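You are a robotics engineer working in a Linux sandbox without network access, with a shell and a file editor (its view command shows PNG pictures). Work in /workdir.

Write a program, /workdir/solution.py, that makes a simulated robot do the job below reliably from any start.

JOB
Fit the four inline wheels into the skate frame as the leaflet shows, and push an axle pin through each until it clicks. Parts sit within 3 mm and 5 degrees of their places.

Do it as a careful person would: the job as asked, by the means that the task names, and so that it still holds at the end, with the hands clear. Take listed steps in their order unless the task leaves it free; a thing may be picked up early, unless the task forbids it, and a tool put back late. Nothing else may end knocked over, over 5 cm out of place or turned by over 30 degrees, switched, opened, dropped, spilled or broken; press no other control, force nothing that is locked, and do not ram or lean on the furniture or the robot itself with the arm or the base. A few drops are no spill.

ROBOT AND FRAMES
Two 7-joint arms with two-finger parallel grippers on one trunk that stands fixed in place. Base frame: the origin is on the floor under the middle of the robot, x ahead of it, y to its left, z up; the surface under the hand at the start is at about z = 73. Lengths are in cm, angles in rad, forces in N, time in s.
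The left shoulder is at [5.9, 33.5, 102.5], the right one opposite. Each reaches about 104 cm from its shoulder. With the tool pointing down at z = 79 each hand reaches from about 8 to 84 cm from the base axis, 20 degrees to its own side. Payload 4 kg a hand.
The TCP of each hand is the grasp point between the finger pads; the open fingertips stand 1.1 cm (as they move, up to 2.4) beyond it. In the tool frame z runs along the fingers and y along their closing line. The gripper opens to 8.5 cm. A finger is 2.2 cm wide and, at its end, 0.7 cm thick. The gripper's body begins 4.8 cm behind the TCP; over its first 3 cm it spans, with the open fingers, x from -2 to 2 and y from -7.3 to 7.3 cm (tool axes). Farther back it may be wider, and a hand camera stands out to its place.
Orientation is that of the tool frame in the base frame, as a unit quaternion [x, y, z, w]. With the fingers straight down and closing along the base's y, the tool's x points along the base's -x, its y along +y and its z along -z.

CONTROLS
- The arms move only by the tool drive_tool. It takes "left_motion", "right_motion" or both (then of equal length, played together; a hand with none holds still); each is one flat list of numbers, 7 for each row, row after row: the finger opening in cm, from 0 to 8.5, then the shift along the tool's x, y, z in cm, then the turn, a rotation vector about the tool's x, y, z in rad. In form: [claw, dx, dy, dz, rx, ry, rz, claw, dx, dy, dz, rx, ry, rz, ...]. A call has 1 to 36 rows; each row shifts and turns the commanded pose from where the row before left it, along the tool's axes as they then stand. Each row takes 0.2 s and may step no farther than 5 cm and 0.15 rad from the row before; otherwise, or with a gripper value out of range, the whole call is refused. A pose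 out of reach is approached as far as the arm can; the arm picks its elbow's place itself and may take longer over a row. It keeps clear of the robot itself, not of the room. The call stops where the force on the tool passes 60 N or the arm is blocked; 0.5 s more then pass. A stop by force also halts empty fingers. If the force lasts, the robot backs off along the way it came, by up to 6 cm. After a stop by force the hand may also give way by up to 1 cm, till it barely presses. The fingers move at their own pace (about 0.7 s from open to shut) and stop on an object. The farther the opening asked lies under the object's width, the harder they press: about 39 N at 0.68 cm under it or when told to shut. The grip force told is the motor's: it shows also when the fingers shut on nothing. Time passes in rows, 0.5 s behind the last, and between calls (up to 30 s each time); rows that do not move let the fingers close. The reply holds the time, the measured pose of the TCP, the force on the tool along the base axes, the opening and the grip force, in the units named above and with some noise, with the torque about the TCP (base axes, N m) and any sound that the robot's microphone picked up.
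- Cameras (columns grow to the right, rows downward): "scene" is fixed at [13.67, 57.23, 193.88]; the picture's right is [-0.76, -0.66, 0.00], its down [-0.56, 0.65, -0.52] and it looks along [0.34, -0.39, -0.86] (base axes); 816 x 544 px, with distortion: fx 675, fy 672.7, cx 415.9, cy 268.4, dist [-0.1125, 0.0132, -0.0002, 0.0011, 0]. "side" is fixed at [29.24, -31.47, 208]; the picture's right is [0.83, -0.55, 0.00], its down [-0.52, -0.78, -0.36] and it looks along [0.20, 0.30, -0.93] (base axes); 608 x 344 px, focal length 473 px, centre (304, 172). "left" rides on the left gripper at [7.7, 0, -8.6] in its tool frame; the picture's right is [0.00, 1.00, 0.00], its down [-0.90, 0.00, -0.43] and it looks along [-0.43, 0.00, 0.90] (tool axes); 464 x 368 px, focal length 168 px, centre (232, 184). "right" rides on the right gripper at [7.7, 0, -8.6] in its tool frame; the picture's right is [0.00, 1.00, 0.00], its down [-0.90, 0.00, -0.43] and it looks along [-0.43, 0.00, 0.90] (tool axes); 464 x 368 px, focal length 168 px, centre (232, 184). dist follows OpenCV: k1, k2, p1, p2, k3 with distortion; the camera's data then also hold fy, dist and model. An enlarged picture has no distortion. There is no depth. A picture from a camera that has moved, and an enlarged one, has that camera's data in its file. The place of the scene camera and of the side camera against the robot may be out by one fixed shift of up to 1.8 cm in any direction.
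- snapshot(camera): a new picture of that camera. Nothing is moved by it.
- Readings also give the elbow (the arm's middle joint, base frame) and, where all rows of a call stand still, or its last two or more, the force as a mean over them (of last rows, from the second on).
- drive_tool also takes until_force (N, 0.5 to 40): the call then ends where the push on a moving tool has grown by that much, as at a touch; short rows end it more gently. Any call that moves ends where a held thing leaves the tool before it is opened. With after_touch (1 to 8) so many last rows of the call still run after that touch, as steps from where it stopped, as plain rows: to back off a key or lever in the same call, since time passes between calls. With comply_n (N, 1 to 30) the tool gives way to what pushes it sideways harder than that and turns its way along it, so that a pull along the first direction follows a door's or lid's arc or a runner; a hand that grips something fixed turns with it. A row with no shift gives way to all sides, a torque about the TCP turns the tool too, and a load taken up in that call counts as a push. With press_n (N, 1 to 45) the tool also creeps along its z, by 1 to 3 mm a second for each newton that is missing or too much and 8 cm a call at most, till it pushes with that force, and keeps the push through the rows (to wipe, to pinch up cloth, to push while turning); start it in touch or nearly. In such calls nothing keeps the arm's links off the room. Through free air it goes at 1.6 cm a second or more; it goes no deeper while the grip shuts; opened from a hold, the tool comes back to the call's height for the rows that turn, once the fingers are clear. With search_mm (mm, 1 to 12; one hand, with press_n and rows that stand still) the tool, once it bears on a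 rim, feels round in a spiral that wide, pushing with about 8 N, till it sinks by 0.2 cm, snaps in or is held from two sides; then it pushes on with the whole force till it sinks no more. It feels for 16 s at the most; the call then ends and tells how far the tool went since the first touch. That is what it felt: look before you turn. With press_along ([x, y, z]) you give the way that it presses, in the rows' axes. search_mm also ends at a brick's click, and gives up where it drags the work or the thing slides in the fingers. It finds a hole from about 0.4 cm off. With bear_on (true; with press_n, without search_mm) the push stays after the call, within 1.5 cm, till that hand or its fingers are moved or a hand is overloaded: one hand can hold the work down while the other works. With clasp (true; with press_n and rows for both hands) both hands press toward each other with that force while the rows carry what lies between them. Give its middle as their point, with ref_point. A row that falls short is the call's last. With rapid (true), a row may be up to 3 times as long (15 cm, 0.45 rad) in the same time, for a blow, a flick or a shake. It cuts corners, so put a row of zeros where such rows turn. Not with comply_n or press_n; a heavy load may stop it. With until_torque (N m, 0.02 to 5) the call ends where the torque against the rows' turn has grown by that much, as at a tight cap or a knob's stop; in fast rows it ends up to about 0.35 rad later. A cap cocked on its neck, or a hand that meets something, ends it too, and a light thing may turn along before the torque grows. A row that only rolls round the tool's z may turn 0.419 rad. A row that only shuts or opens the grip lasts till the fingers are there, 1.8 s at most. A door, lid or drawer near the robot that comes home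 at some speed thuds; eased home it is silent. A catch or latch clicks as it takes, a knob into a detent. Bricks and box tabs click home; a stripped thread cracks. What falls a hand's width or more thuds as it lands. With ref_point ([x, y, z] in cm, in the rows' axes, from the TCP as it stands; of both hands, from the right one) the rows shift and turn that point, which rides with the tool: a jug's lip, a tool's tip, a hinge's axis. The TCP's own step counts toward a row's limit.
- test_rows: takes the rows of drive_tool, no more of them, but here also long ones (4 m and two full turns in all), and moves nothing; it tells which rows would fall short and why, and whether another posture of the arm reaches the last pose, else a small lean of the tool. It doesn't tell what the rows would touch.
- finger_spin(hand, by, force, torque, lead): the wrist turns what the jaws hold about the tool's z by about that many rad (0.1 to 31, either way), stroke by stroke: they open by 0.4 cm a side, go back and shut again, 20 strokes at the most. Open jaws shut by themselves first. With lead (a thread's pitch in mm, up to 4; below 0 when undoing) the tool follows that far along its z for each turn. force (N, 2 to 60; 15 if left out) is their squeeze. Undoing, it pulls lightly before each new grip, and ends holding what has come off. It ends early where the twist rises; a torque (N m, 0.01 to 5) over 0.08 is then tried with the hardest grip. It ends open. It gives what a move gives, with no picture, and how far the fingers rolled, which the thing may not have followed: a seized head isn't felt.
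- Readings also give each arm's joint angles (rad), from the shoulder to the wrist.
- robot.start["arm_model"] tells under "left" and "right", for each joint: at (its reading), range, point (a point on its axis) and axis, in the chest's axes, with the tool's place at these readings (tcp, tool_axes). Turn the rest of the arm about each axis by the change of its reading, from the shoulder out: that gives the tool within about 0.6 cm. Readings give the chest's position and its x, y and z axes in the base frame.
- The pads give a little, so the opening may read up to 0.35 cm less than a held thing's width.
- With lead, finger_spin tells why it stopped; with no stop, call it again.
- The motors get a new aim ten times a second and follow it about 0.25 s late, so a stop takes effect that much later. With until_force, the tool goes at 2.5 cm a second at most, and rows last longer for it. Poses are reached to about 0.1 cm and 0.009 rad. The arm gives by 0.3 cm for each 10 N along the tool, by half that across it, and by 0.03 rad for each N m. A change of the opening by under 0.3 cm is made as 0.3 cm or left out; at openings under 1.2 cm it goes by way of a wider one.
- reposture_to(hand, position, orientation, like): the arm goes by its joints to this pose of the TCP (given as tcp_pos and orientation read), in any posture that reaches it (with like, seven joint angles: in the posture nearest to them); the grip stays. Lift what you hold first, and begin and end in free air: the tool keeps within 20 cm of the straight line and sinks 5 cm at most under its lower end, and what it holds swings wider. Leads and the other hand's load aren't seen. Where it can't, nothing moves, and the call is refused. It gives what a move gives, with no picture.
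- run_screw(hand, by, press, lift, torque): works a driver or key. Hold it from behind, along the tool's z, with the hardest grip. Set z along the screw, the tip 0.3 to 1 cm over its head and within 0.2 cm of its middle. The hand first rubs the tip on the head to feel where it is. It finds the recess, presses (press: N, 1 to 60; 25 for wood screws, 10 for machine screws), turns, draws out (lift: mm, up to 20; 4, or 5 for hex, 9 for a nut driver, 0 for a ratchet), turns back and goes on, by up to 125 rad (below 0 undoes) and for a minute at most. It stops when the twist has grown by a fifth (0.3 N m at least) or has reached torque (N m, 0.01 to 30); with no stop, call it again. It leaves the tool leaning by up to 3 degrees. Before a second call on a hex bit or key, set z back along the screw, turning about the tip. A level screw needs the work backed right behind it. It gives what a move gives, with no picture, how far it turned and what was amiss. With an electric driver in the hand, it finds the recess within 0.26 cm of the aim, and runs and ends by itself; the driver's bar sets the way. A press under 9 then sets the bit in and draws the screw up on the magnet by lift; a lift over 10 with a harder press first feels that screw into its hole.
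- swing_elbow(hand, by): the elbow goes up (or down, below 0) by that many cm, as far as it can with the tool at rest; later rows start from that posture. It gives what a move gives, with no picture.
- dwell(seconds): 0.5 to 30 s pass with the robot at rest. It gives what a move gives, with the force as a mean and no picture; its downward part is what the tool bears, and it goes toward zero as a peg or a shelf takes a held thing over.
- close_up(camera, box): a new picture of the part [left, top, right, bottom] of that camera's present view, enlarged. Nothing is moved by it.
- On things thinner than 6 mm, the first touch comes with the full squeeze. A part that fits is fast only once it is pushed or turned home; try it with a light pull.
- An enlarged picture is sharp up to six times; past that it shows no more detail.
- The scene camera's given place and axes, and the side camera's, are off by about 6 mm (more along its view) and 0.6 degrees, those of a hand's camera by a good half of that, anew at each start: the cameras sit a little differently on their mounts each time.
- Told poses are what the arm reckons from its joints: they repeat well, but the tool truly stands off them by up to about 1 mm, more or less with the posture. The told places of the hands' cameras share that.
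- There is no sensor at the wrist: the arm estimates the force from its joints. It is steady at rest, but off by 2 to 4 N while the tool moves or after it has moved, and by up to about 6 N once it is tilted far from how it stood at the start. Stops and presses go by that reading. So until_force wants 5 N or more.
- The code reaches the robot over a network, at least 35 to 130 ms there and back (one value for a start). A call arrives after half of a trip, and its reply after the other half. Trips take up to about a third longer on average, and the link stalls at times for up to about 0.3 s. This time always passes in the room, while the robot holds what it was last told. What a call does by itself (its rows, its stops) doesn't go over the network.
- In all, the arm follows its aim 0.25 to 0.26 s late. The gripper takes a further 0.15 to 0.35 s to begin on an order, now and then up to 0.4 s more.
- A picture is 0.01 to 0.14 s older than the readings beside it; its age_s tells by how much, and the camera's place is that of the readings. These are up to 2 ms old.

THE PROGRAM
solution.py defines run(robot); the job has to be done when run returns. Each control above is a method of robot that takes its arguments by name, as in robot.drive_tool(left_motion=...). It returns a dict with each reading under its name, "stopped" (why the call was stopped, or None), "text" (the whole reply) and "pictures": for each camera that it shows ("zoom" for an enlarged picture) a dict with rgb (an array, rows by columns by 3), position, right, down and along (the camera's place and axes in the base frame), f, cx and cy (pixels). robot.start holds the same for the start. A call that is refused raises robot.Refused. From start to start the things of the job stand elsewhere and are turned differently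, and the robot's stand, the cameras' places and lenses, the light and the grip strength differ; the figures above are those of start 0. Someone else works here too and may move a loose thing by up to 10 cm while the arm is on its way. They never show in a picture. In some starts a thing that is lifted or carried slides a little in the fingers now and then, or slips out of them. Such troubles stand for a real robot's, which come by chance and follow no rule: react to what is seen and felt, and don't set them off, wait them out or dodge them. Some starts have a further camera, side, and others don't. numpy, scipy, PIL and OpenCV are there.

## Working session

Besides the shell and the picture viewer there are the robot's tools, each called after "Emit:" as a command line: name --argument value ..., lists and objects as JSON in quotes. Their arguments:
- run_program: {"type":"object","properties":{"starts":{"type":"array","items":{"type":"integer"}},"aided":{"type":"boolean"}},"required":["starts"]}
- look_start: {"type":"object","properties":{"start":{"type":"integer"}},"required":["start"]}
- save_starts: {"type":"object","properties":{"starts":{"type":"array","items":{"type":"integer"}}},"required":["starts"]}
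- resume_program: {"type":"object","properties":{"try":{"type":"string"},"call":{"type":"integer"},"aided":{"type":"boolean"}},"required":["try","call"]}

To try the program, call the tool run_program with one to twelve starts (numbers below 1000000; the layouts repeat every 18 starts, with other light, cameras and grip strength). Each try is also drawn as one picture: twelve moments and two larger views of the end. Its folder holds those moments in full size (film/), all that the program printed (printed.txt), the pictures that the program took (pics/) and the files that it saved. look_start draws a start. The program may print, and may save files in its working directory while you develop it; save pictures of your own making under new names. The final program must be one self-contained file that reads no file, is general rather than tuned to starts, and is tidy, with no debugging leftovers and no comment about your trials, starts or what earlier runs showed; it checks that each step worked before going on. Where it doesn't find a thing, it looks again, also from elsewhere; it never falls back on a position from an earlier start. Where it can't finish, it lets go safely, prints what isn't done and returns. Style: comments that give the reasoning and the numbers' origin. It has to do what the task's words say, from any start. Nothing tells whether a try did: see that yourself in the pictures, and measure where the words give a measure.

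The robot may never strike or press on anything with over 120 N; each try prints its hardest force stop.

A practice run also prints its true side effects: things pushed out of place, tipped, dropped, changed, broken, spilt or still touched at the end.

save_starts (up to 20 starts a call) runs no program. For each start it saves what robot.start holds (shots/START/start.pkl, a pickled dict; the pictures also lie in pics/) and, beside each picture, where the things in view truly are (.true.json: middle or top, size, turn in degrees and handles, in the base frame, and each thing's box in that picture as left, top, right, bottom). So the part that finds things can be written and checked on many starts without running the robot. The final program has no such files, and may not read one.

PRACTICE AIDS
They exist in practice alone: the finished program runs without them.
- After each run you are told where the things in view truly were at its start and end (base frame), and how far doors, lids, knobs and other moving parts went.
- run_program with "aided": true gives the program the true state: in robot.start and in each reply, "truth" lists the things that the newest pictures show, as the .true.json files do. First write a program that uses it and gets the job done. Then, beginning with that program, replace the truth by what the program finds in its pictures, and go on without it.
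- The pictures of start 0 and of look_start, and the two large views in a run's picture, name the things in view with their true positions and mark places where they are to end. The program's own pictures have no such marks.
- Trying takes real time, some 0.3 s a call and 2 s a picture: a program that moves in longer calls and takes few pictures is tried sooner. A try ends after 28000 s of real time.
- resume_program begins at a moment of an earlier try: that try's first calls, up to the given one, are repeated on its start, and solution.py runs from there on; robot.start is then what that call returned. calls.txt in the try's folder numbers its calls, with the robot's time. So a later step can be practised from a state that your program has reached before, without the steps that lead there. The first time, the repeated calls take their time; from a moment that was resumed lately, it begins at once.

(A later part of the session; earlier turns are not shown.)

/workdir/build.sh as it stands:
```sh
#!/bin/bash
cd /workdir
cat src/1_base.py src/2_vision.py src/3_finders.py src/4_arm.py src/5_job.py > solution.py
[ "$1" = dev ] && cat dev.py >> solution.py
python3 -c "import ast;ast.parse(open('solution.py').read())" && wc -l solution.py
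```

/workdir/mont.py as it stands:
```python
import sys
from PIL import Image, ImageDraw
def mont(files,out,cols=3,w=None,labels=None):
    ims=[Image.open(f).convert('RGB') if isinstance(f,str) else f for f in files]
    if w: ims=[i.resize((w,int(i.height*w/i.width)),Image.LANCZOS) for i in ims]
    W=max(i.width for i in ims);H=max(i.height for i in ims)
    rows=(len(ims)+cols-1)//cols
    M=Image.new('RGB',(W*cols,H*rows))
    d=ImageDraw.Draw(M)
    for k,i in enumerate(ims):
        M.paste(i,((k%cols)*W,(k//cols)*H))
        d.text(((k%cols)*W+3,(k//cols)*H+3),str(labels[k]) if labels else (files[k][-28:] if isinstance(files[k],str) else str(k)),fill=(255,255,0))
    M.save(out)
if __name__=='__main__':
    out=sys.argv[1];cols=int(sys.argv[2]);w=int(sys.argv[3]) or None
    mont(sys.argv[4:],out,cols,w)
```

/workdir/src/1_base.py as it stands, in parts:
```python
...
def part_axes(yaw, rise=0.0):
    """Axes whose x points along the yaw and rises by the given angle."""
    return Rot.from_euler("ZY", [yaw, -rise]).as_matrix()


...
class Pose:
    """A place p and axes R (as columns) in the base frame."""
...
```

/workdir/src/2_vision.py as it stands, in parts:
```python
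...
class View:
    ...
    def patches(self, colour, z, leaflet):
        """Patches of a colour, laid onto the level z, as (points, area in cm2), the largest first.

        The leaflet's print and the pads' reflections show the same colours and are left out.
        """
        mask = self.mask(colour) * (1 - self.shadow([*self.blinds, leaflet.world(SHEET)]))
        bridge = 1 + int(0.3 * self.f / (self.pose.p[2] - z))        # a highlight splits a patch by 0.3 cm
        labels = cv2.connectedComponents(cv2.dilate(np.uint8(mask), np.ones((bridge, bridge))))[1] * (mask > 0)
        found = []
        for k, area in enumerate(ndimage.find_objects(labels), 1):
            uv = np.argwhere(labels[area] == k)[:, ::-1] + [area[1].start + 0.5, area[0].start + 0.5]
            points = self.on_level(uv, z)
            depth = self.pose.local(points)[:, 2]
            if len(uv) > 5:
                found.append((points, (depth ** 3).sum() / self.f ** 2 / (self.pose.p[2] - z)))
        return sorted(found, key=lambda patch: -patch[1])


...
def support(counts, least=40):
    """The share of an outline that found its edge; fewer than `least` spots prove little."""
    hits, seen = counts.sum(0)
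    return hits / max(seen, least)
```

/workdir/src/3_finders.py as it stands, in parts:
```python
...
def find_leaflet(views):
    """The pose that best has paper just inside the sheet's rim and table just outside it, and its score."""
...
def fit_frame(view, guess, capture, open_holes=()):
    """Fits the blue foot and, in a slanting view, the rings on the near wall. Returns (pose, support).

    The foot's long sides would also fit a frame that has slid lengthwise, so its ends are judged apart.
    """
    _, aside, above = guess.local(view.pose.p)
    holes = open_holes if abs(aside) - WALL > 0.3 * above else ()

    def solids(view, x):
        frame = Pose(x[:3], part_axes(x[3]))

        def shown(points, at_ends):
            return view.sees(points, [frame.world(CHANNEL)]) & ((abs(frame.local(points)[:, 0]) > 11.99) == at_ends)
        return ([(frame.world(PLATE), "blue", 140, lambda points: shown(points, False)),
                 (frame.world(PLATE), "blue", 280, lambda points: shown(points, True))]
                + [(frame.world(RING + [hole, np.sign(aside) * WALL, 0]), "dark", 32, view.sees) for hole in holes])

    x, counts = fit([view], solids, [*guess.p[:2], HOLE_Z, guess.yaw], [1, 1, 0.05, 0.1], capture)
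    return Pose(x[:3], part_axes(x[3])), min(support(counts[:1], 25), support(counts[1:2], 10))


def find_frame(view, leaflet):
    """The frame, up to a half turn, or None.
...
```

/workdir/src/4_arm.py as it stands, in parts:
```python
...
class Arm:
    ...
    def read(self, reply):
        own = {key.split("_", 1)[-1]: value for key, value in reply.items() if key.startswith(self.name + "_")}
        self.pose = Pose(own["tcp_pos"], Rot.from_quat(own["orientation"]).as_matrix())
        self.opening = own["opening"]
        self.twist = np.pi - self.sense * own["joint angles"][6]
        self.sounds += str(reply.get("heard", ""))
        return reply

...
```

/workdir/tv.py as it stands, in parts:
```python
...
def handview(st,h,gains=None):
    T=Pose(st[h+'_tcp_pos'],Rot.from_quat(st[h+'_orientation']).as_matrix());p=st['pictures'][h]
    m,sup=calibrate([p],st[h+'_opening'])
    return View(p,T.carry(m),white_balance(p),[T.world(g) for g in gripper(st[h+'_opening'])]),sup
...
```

```bash
cd /workdir && python3 rp.py 9 -p -q >/dev/null; python3 rp.py 1 -q | head; python3 mont.py v/a.png 2 800 v/rp/13.png v/rp/14.png v/rp/19.png v/rp/20.png
```

```text
== survey () #0 t0
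== find_label () #14 t4.0
Trouble: the frame is not where it was seen.
== find_label () #37 t31.4
Trouble: the frame is not where it was seen.
== find_label () #58 t54.6
Trouble: the frame is not where it was seen.
== find_label () #79 t77.6
Trouble: the frame is not where it was seen.
== find_label () #100 t100.7
```

View /workdir/v/a.png

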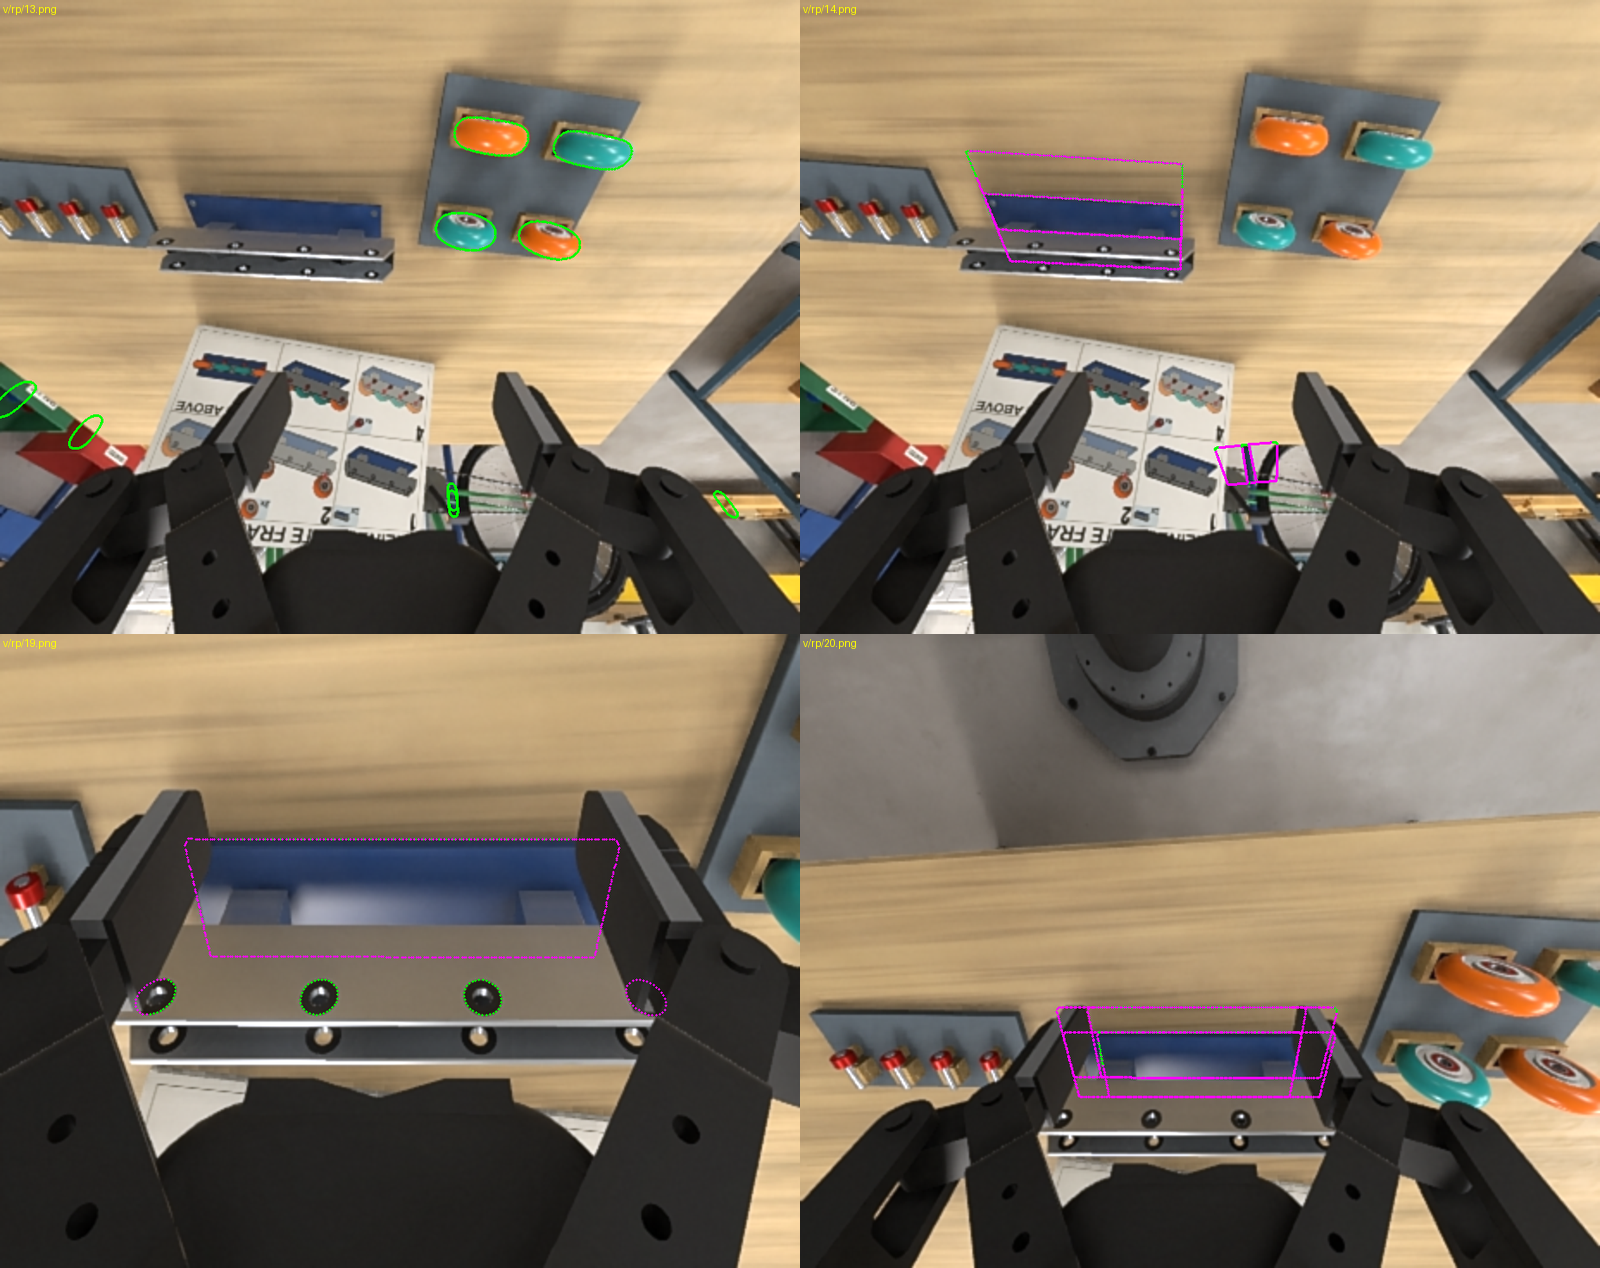

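```bash
cd /workdir && python3 - <<'E'
s=open('src/3_finders.py').read()
s=s.replace('''    The foot's long sides would also fit a frame that has slid lengthwise, so its ends are judged apart.
''','''    The foot's long sides would also fit a frame that has slid lengthwise, so its ends are judged apart,
    or the rings where the ends are hidden.
''')
s=s.replace('''    return Pose(x[:3], part_axes(x[3])), min(support(counts[:1], 25), support(counts[1:2], 10))
''','''    lengthwise = counts[1:2] if counts[1, 1] >= 12 else counts[1:]
    return Pose(x[:3], part_axes(x[3])), min(support(counts[:1], 25), support(lengthwise, 12))
''')
open('src/3_finders.py','w').write(s)
s=open('src/2_vision.py').read()
s=s.replace('''            if len(uv) > 5:
''','''            if len(uv) > 5 and np.hypot(*points.mean(0)[:2]) < 100:       # farther off is the room, not the work
''')
open('src/2_vision.py','w').write(s)
E
python3 - <<'E'
from tv import *
import tv
st=pickle.load(open('shots/3/start.pkl','rb'));L,_=handview(st,'left');R,_=handview(st,'right');leaf,_=find_leaflet([L,R])
f=tv.fit
def g(*a):
    r=f(*a);print(r[0].round(1),r[1].tolist());return r
tv.fit=g
print(find_frame(L,leaf).p)
E
./build.sh dev
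```

```text
[61.6  8.6 80.6  2.4] [[43, 58], [13, 21]]
[57.4  4.3 80.6  2.4] [[90, 96], [11, 22]]
[57.4  4.3 80.6  2.4] [[90, 96], [11, 22]]
[52.3 -1.  80.6  2.4] [[44, 45], [13, 24]]
[61.59213169  8.5866886  80.60393014]
1187 solution.py
```

Emit:
run_program --starts '[1,9]' --aided true

```text
start 1: the program ran to its end; ended at 225 s after 175 calls; force stops 0; side effects: sk pin3 is still touched; picture: runs/017_start1/film.png
truly, at the start (base frame, cm): skate frame middle [53.9, 4.2, 77.4], turned -41.0 degrees; orange inline wheel middle [56.2, 39.7, 77.4], turned -74.0 degrees; teal inline wheel middle [47.0, 37.0, 77.4], turned -74.0 degrees; teal inline wheel middle [59.1, 29.7, 77.4], turned -74.0 degrees; orange inline wheel middle [49.9, 27.0, 77.4], turned -74.0 degrees; axle pin middle [48.5, -22.1, 75.3], turned -57.0 degrees; axle pin middle [51.1, -26.1, 75.3], turned -57.0 degrees; axle pin middle [53.7, -30.2, 75.3], turned -57.0 degrees; axle pin middle [56.3, -34.2, 75.3], turned -57.0 degrees; skate wheel board middle [53.0, 33.3, 74.1], turned -74.0 degrees; axle pin board middle [51.4, -28.8, 74.2], turned -57.0 degrees
truly, at the end (base frame, cm): skate frame middle [53.9, 4.2, 77.4], turned -41.0 degrees; orange inline wheel middle [62.4, -3.2, 80.6], turned -41.0 degrees; teal inline wheel middle [51.1, 6.7, 80.6], turned -41.0 degrees; teal inline wheel middle [56.8, 1.8, 80.6], turned -41.0 degrees; orange inline wheel middle [45.4, 11.6, 80.6], turned -41.0 degrees; axle pin middle [48.5, -22.1, 75.3], turned -57.0 degrees; axle pin middle [51.1, -26.1, 75.3], turned -57.0 degrees; axle pin middle [53.7, -30.2, 75.3], turned -57.0 degrees; axle pin middle [37.4, -50.1, 100.4], turned -90.0 degrees; skate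 wheel board middle [53.0, 33.3, 74.1], turned -74.0 degrees; axle pin board middle [51.4, -28.8, 74.2], turned -57.0 degrees
Trouble: the right hand did not arrive: it fell short.
Trouble: the right hand did not arrive: it fell short.
Trouble: the right hand did not arrive: it fell short.
Trouble: the right hand did not arrive: it fell short.
Trouble: the right hand did not arrive: it fell short.
Not done: 0 wheels are not in the frame and 4 pins have not clicked home.
calls 175 pictures 54

start 9: the program ran to its end; ended at 182 s after 154 calls; force stops 0; side effects: none; picture: runs/017_start9/film.png
truly, at the start (base frame, cm): skate frame middle [61.5, 9.7, 77.4], turned 87.0 degrees; orange inline wheel middle [60.5, 42.3, 77.4], turned -97.0 degrees; teal inline wheel middle [51.0, 43.4, 77.4], turned -97.0 degrees; teal inline wheel middle [59.3, 32.0, 77.4], turned -97.0 degrees; orange inline wheel middle [49.8, 33.1, 77.4], turned -97.0 degrees; axle pin middle [59.4, -10.7, 75.3], turned -94.0 degrees; axle pin middle [59.1, -15.5, 75.3], turned -94.0 degrees; axle pin middle [58.7, -20.3, 75.3], turned -94.0 degrees; axle pin middle [58.4, -25.0, 75.3], turned -94.0 degrees; axle pin board middle [57.7, -17.8, 74.2], turned -94.0 degrees; skate wheel board middle [55.2, 37.7, 74.1], turned -97.0 degrees
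truly, at the end (base frame, cm): skate frame middle [57.0, 9.5, 77.4], turned 61.0 degrees; orange inline wheel middle [62.6, 19.3, 80.6], turned -119.0 degrees; teal inline wheel middle [51.9, 43.3, 77.2], turned -98.0 degrees; teal inline wheel middle [58.8, 12.8, 80.6], turned -119.0 degrees; orange inline wheel middle [51.5, -0.3, 80.6], turned -119.0 degrees; axle pin middle [59.4, -10.7, 75.3], turned -94.0 degrees; axle pin middle [59.1, -15.5, 75.3], turned -94.0 degrees; axle pin middle [58.7, -20.3, 75.3], turned -94.0 degrees; axle pin middle [58.4, -25.0, 75.3], turned -94.0 degrees; skate wheel board middle [55.1, 37.7, 74.1], turned -97.0 degrees
Trouble: the left hand did not arrive: stopped in row 4 (left hand): the held thing left the tool; the commanded pose is now the measured one.
Trouble: the teal wheel is not where it was seen.
Trouble: the teal wheel is not where it was seen.
Trouble: the teal wheel is not where it was seen.
Trouble: the teal wheel is not where it was seen.
Not done: 1 wheels are not in the frame and 4 pins have not clicked home.
calls 154 pictures 53
```

```bash
cd /workdir && python3 rp.py 1 -p | cut -c1-190 | sed -n '18,200p' | grep -v "fit_frame" | tail -62
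```

```text
  #27 t23.5 left [56.17, 39.63, 81.26] F[0.9, -0.1, 0.2] o5.03 g0.1 rows10 8  
  #31 style [180.  -4.] span 68.4 twist 3.05
  #35 fit_wheel orange [ 0.01 -0.02  3.88] [90.2  0.7] sup 0.88 | err [-0.02 -0.01  0.01] -0.2 tilt 91
  #38 t39.1 left [62.15, -2.99, 84.48] F[3.4, 1.7, -2.5] o2.42 g36.1 rows17 8  
  #42 fit_wheel orange [-0.01  0.08  0.04] [0. 0.] sup 1.00 | err [0.01 0.01 0.05] 0.0 tilt 90
== mount_wheel (11.25, 'orange') #42 t42.0
  #44 style [0. 0.] span 49.6 twist 2.15
  #45 fit_wheel orange [49.88 27.   77.4 ] [16.1  0. ] sup 0.98 | err [-0.02 -0.    0.  ] 0.1 tilt 90
  #48 fit_wheel orange [49.88 26.97 77.43] [15.9  0.6] sup 0.97 | err [-0.02 -0.03  0.03] -0.1 tilt 90
  #50 t53.1 left [49.92, 26.97, 81.24] F[2.2, -0.5, -0.3] o5.03 g0.0 rows10 8  
  #54 style [180.   0.] span 50.0 twist 3.03
  #58 fit_wheel orange [-0.06  0.01  3.92] [90.  -0.4] sup 0.98 | err [-0.03 -0.   -0.03] -0.0 tilt 90
  #61 t66.9 left [45.43, 11.54, 84.57] F[1.8, -0.2, -1.8] o2.42 g35.5 rows17 8  
  #69 fit_wheel orange [-0.06 -0.06 -0.  ] [ 0.  -0.6] sup 0.70 | err [ 0.01 -0.04  0.01] -0.0 tilt 90
== mount_wheel (-3.75, 'teal') #69 t75.4
  #71 style [0. 0.] span 57.6 twist 2.10
  #72 fit_wheel teal [59.06 29.7  77.37] [16.3 -0.4] sup 0.99 | err [-0.04 -0.   -0.03] 0.3 tilt 90
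  #74 fit_wheel teal [59.08 29.65 77.39] [16.2  0. ] sup 0.91 | err [-0.02 -0.05 -0.01] 0.2 tilt 90
  #76 t86.6 left [59.02, 29.7, 81.21] F[1.3, -0.3, 0.7] o5.03 g0.1 rows10 8  
  #80 style [180.   0.] span 63.8 twist 3.05
  #84 fit_wheel teal [ 0.02 -0.02  3.88] [89.8  0.8] sup 0.82 | err [-0.01 -0.04 -0.05] 0.5 tilt 91
  #86 t100.0 left [56.72, 1.72, 84.47] F[1.4, -0.1, -0.7] o2.42 g36.3 rows17 8  
  #90 fit_wheel teal [-0.07  0.08  0.05] [-0.2 -1.8] sup 0.74 | err [ 0.03 -0.07  0.05] -0.3 tilt 90
== mount_wheel (3.75, 'teal') #90 t102.9
  #92 style [0. 0.] span 46.7 twist 1.88
  #93 fit_wheel teal [46.97 37.01 77.32] [16.2 -0.4] sup 1.00 | err [-0.03  0.01 -0.08] 0.2 tilt 90
  #95 fit_wheel teal [46.96 37.01 77.32] [16.2 -0.2] sup 0.95 | err [-0.04  0.01 -0.08] 0.2 tilt 90
  #97 t113.2 left [46.93, 37.05, 81.18] F[0.9, -0.5, -1.0] o5.03 g0.1 rows10 8  
  #101 style [180.   0.] span 56.8 twist 3.06
  #105 fit_wheel teal [ 0.07 -0.02  3.81] [90.1  0.7] sup 0.84 | err [ 0.01 -0.05 -0.06] -0.4 tilt 90
  #107 t126.8 left [50.98, 6.7, 84.36] F[-0.1, -1.3, -2.2] o2.42 g35.3 rows17 8  
  #111 fit_wheel teal [-0.05  0.05  0.09] [-0.3 -1.5] sup 0.71 | err [ 0.03 -0.05  0.06] -0.3 tilt 90
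== mount_pin (-11.25,) #111 t129.7
  #116 style [] span 51.1 twist 0.91
  #117 fit_pin [ 55.35 -34.83  75.26] [33.2  1.3] sup 0.86 | err [-0.09 -0.   -0.01] 0.2 rise 1.3 tilt 90
  #120 fit_pin [ 55.32 -34.86  75.32] [32.6  2. ] sup 0.92 | err [-0.12 -0.03  0.06] -0.4 rise 2.0 tilt 90
  #122 t150.4 right [54.38, -35.47, 76.81] F[-0.6, 0.1, 0.6] o3.59 g0.0 rows10 8  
  #126 style [0.] span 59.8 twist 0.64
  #130 fit_pin [-1.23  0.    1.66] [-179.2   -1.6] sup 0.70 | err [0.02 0.03 0.1 ] -0.2 rise 1.6 tilt 90
  #130 fit_ring [0.   0.12 0.09] sup 1.00
Trouble: the right hand did not arrive: it fell short.
== mount_pin (-11.25,) #134 t168.0
  #136 style [0.] span 59.8 twist 1.17
  #140 fit_pin [-1.21  0.02  1.64] [-178.9   -1.7] sup 0.78 | err [ 0.07 -0.05  0.12] -0.7 rise 2.1 tilt 91
  #140 fit_ring [0.03 0.11 0.1 ] sup 1.00
Trouble: the right hand did not arrive: it fell short.
== mount_pin (-11.25,) #144 t181.2
  #146 style [0.] span 59.8 twist 1.17
  #150 fit_pin [-1.21  0.01  1.64] [-179.1   -1.6] sup 0.74 | err [ 0.02 -0.12  0.12] -0.9 rise 1.7 tilt 90
  #150 fit_ring [0.06 0.09 0.09] sup 1.00
Trouble: the right hand did not arrive: it fell short.
== mount_pin (-11.25,) #154 t194.5
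  #156 style [0.] span 59.8 twist 1.17
  #160 fit_pin [-1.21  0.01  1.65] [-179.1   -1.6] sup 0.76 | err [ 0.04 -0.06  0.05] -0.7 rise 1.8 tilt 90
  #160 fit_ring [-0.    0.08  0.09] sup 1.00
Trouble: the right hand did not arrive: it fell short.
== mount_pin (-11.25,) #164 t207.8
  #166 style [0.] span 59.8 twist 1.16
  #170 fit_pin [-1.19  0.01  1.62] [-179.5   -1.7] sup 0.71 | err [ 0.06 -0.04  0.05] -0.6 rise 1.6 tilt 90
  #170 fit_ring [-0.01  0.09  0.08] sup 1.00
Trouble: the right hand did not arrive: it fell short.
Not done: 0 wheels are not in the frame and 4 pins have not clicked home.
```

```bash
cd /workdir && python3 rp.py 9 -p | cut -c1-190 | sed -n '16,200p' | head -90
```

```text
  #18 style [  0. 974.] span 48.1 twist 1.07
  #19 fit_frame [61.53  9.71 80.69] 86.5 sup 1.00 moved [0.01 0.09 0.09] | err [ 0.01 -0.03] -0.5 label no
  #20 label_contrast 0.44 truth [np.False_]
  relocate [-4.5  0.   0. ] -26 strain 40->20 crowd 2.2->0.0
  #22 style [180.   0.] span 62.9 twist 2.15
  #23 fit_frame [61.51  9.81 80.59] -93.5 sup 0.68 moved [-0.1  -0.02 -0.1 ] | err [-0.11  0.  ] -0.5 label ok
  #25 t23.3 left [61.54, 9.85, 81.08] F[-0.8, 2.2, -0.1] o6.52 g0.0 rows22 9  
  #32 fit_frame [57.04  9.6  80.58] -119.3 sup 0.76 moved [ 0.09  0.07 -0.11] | err [-0.11 -0.01] -0.3 label ok
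== mount_wheel (-11.25, 'orange') #32 t36.7
  #34 style [180.   0.] span 59.6 twist 1.56
  #35 fit_wheel orange [60.56 42.38 77.4 ] [173.3  -0.1] sup 0.97 | err [0.06 0.08 0.  ] 0.3 tilt 90
  #38 fit_wheel orange [60.54 42.36 77.39] [173.5   0.6] sup 0.97 | err [ 0.04  0.06 -0.01] 0.5 tilt 90
  #40 t48.0 left [60.48, 42.4, 81.31] F[0.6, 2.0, 1.0] o5.04 g0.0 rows10 8  
  #44 style [0. 0.] span 62.4 twist 1.60
  #45 fit_frame [57.09  9.6  80.55] -119.2 sup 0.67 moved [-0.02  0.04 -0.03] | err [-0.13  0.03] -0.2 label ok
  #47 fit_frame [57.07  9.59 80.55] -119.3 sup 0.67 moved [ 0.01 -0.01  0.  ] | err [-0.11  0.02] -0.3 label ok
  #48 fit_wheel orange [ 0.03 -0.03  3.93] [90.   0.7] sup 0.93 | err [-0.01  0.05  0.01] -0.3 tilt 91
  #52 t63.6 left [62.58, 19.52, 84.59] F[0.4, 2.4, 1.4] o2.39 g30.8 rows17 8  
  #55 fit_frame [57.06  9.59 80.58] -119.2 sup 0.58 moved [ 0.01 -0.01  0.03] | err [-0.11  0.01] -0.2 label ok
  #56 fit_wheel orange [ 0.14  0.17 -0.19] [0.2 2.8] sup 0.78 | err [ 0.16  0.2  -0.21] 0.0 tilt 90
== mount_wheel (11.25, 'orange') #56 t66.6
  #58 style [180.   0.] span 49.2 twist 1.76
  #59 fit_wheel orange [49.78 33.14 77.44] [173.4   0.1] sup 0.97 | err [-0.02  0.04  0.04] 0.4 tilt 90
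  #62 fit_wheel orange [49.8  33.11 77.43] [173.4   0.4] sup 0.97 | err [0.   0.01 0.03] 0.4 tilt 90
  #64 t77.1 left [49.8, 33.14, 81.31] F[1.6, 2.4, -0.8] o5.04 g0.0 rows10 8  
  #68 style [0. 0.] span 60.9 twist 2.01
  #69 fit_frame [57.04  9.64 80.56] -119.1 sup 0.87 moved [-0.03 -0.05 -0.03] | err [-0.14 -0.03] -0.1 label ok
  #71 fit_frame [57.04  9.65 80.57] -119.1 sup 0.86 moved [-0.01 -0.    0.01] | err [-0.15 -0.04] -0.1 label ok
  #72 fit_wheel orange [0.   0.   3.94] [90.1 -0.3] sup 0.96 | err [ 0.03 -0.01 -0.01] -0.1 tilt 90
  #74 t91.2 left [51.61, -0.14, 84.65] F[1.1, 1.1, -0.4] o2.39 g30.4 rows17 8  
  #77 fit_frame [57.14  9.81 80.59] -119.2 sup 0.64 moved [-0.19  0.01  0.02] | err [-0.34 -0.03] -0.2 label ok
  #78 fit_wheel orange [ 0.03 -0.27  0.07] [-0.  -0.1] sup 0.98 | err [0.04 0.04 0.06] -0.2 tilt 90
== mount_wheel (-3.75, 'teal') #78 t94.2
  #80 style [180.   0.] span 57.9 twist 1.79
  #81 fit_wheel teal [59.31 32.06 77.4 ] [173.3   0.1] sup 1.00 | err [ 0.01  0.06 -0.  ] 0.3 tilt 90
  #83 fit_wheel teal [59.33 32.01 77.41] [173.5   0.6] sup 0.97 | err [0.03 0.01 0.01] 0.5 tilt 90
  #86 t105.7 left [59.27, 31.95, 81.28] F[1.2, 1.7, 1.3] o5.04 g0.1 rows10 8  
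  #90 style [0. 0.] span 61.0 twist 1.75
  #91 fit_frame [57.03  9.57 80.56] -119.4 sup 0.95 moved [ 0.26  0.02 -0.03] | err [-0.08 -0.01] -0.4 label ok
  #93 fit_frame [57.06  9.56 80.55] -119.3 sup 1.00 moved [-0.    0.03 -0.01] | err [-0.08  0.02] -0.3 label ok
  #94 fit_wheel teal [-0.05 -0.02  3.89] [90.1  0.7] sup 0.79 | err [0.01 0.02 0.05] 0.5 tilt 91
  #97 t119.8 left [58.84, 12.79, 84.49] F[0.0, 1.1, 0.4] o2.39 g30.3 rows17 8  
  #100 fit_frame [57.05  9.56 80.57] -119.3 sup 0.79 moved [ 0.01 -0.01  0.02] | err [-0.08  0.01] -0.3 label ok
  #101 fit_wheel teal [-0.01 -0.1   0.13] [-0.3 -0.5] sup 0.68 | err [ 0.03 -0.05  0.11] -0.6 tilt 90
== mount_wheel (3.75, 'teal') #101 t122.9
  #103 style [180.   0.] span 51.2 twist 1.56
  #104 fit_wheel teal [50.97 43.51 77.37] [172.9  -0.3] sup 1.00 | err [-0.03  0.11 -0.03] -0.1 tilt 90
  #107 fit_wheel teal [50.95 43.5  77.34] [173.4   0.6] sup 0.99 | err [-0.05  0.1  -0.06] 0.4 tilt 90
  #110 t135.4 left [50.92, 43.48, 81.18] F[-0.9, 2.0, -0.4] o5.04 g0.0 rows10 8  
  #112 t138.2 left [50.78, 43.37, 88.68] F[-0.6, 1.6, -0.4] o0.0 g25.2 rows8  stopped in row 4 (left hand): the held thing left the tool; the commanded pose is now the measured one 
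Trouble: the left hand did not arrive: stopped in row 4 (left hand): the held thing left the tool; the commanded pose is now the measured one.
== mount_wheel (3.75, 'teal') #112 t138.2
  #113 fit_wheel teal [53.31 42.7  77.39] [139.7   0.2] sup 0.36 | err [ 1.41 -0.6   0.19] -32.3 tilt 60
  #116 fit_wheel teal [60.54 11.12 77.41] [145.8  -0.8] sup 0.54 | err [ 1.74 -1.68 -3.19] -5.2 tilt 90
  #116 fit_wheel teal [52.21 42.51 77.38] [132.   -1.6] sup 0.48 | err [ 0.31 -0.79  0.18] -40.0 tilt 60
  #119 fit_wheel teal [60.35 13.45 77.45] [152.2   1.4] sup 0.81 | err [ 1.55  0.65 -3.15] 1.2 tilt 90
  #119 fit_wheel teal [51.87 42.93 77.41] [139.9   0.3] sup 0.94 | err [-0.03 -0.37  0.21] -32.1 tilt 60
  #121 style [180.   0.] span 51.9 twist 1.07
  #122 fit_wheel teal [52.39 43.06 77.41] [145.5   2.5] sup 0.12 | err [ 0.49 -0.24  0.21] -26.5 tilt 60
Trouble: the teal wheel is not where it was seen.
== mount_wheel (3.75, 'teal') #122 t149.1
  #123 fit_wheel teal [52.56 43.26 77.35] [-6.2 -0.7] sup 0.44 | err [ 0.66 -0.04  0.15] 1.8 tilt 60
  #126 fit_wheel teal [60.57 11.21 77.42] [146.7  -0.6] sup 0.56 | err [ 1.77 -1.59 -3.18] -4.3 tilt 90
  #126 fit_wheel teal [52.17 42.53 77.38] [131.4  -1.5] sup 0.49 | err [ 0.27 -0.77  0.18] -40.6 tilt 60
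  #129 fit_wheel teal [60.33 13.46 77.45] [152.2   1.4] sup 0.76 | err [ 1.53  0.66 -3.15] 1.2 tilt 90
  #129 fit_wheel teal [51.82 43.05 77.41] [139.8   0.3] sup 0.95 | err [-0.08 -0.25  0.21] -32.2 tilt 60
  #131 style [180.   0.] span 51.8 twist 1.07
  #132 fit_wheel teal [52.4  43.1  77.41] [145.5   3.2] sup 0.12 | err [ 0.5  -0.2   0.21] -26.5 tilt 60
Trouble: the teal wheel is not where it was seen.
== mount_wheel (3.75, 'teal') #132 t159.1
  #133 fit_wheel teal [52.78 43.27 77.36] [-9.  -1.1] sup 0.46 | err [ 0.88 -0.03  0.16] -1.0 tilt 60
  #136 fit_wheel teal [60.61 11.3  77.42] [147.8  -0.8] sup 0.53 | err [ 1.81 -1.5  -3.18] -3.2 tilt 90
  #136 fit_wheel teal [52.27 42.6  77.38] [130.9  -1.6] sup 0.39 | err [ 0.37 -0.7   0.18] -41.1 tilt 60
  #139 fit_wheel teal [60.41 13.6  77.47] [152.8   1.4] sup 0.74 | err [ 1.61  0.8  -3.13] 1.8 tilt 90
  #139 fit_wheel teal [51.87 43.08 77.41] [140.3   0.3] sup 0.94 | err [-0.03 -0.22  0.21] -31.7 tilt 60
  #141 style [180.   0.] span 51.9 twist 1.08
  #142 fit_wheel teal [52.41 43.13 77.42] [145.2   2.7] sup 0.12 | err [ 0.51 -0.17  0.22] -26.8 tilt 60
Trouble: the teal wheel is not where it was seen.
== mount_wheel (3.75, 'teal') #142 t169.0
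  #143 fit_wheel teal [52.73 43.29 77.36] [-9.2 -0.9] sup 0.46 | err [ 0.83 -0.01  0.16] -1.2 tilt 60
  #146 fit_wheel teal [60.62 11.25 77.42] [147.7  -0.7] sup 0.53 | err [ 1.82 -1.55 -3.18] -3.3 tilt 90
  #146 fit_wheel teal [52.2  42.51 77.39] [131.7  -1.5] sup 0.49 | err [ 0.3  -0.79  0.19] -40.3 tilt 60
  #149 fit_wheel teal [60.35 13.47 77.45] [151.9   1.4] sup 0.77 | err [ 1.55  0.67 -3.15] 0.9 tilt 90
  #149 fit_wheel teal [51.81 43.02 77.41] [138.1   0.3] sup 0.96 | err [-0.09 -0.28  0.21] -33.9 tilt 60
  #151 style [180.   0.] span 51.8 twist 1.05
  #152 fit_wheel teal [52.42 43.07 77.41] [143.9   2.3] sup 0.13 | err [ 0.52 -0.23  0.21] -28.1 tilt 60
Trouble: the teal wheel is not where it was seen.
Not done: 1 wheels are not in the frame and 4 pins have not clicked home.
```

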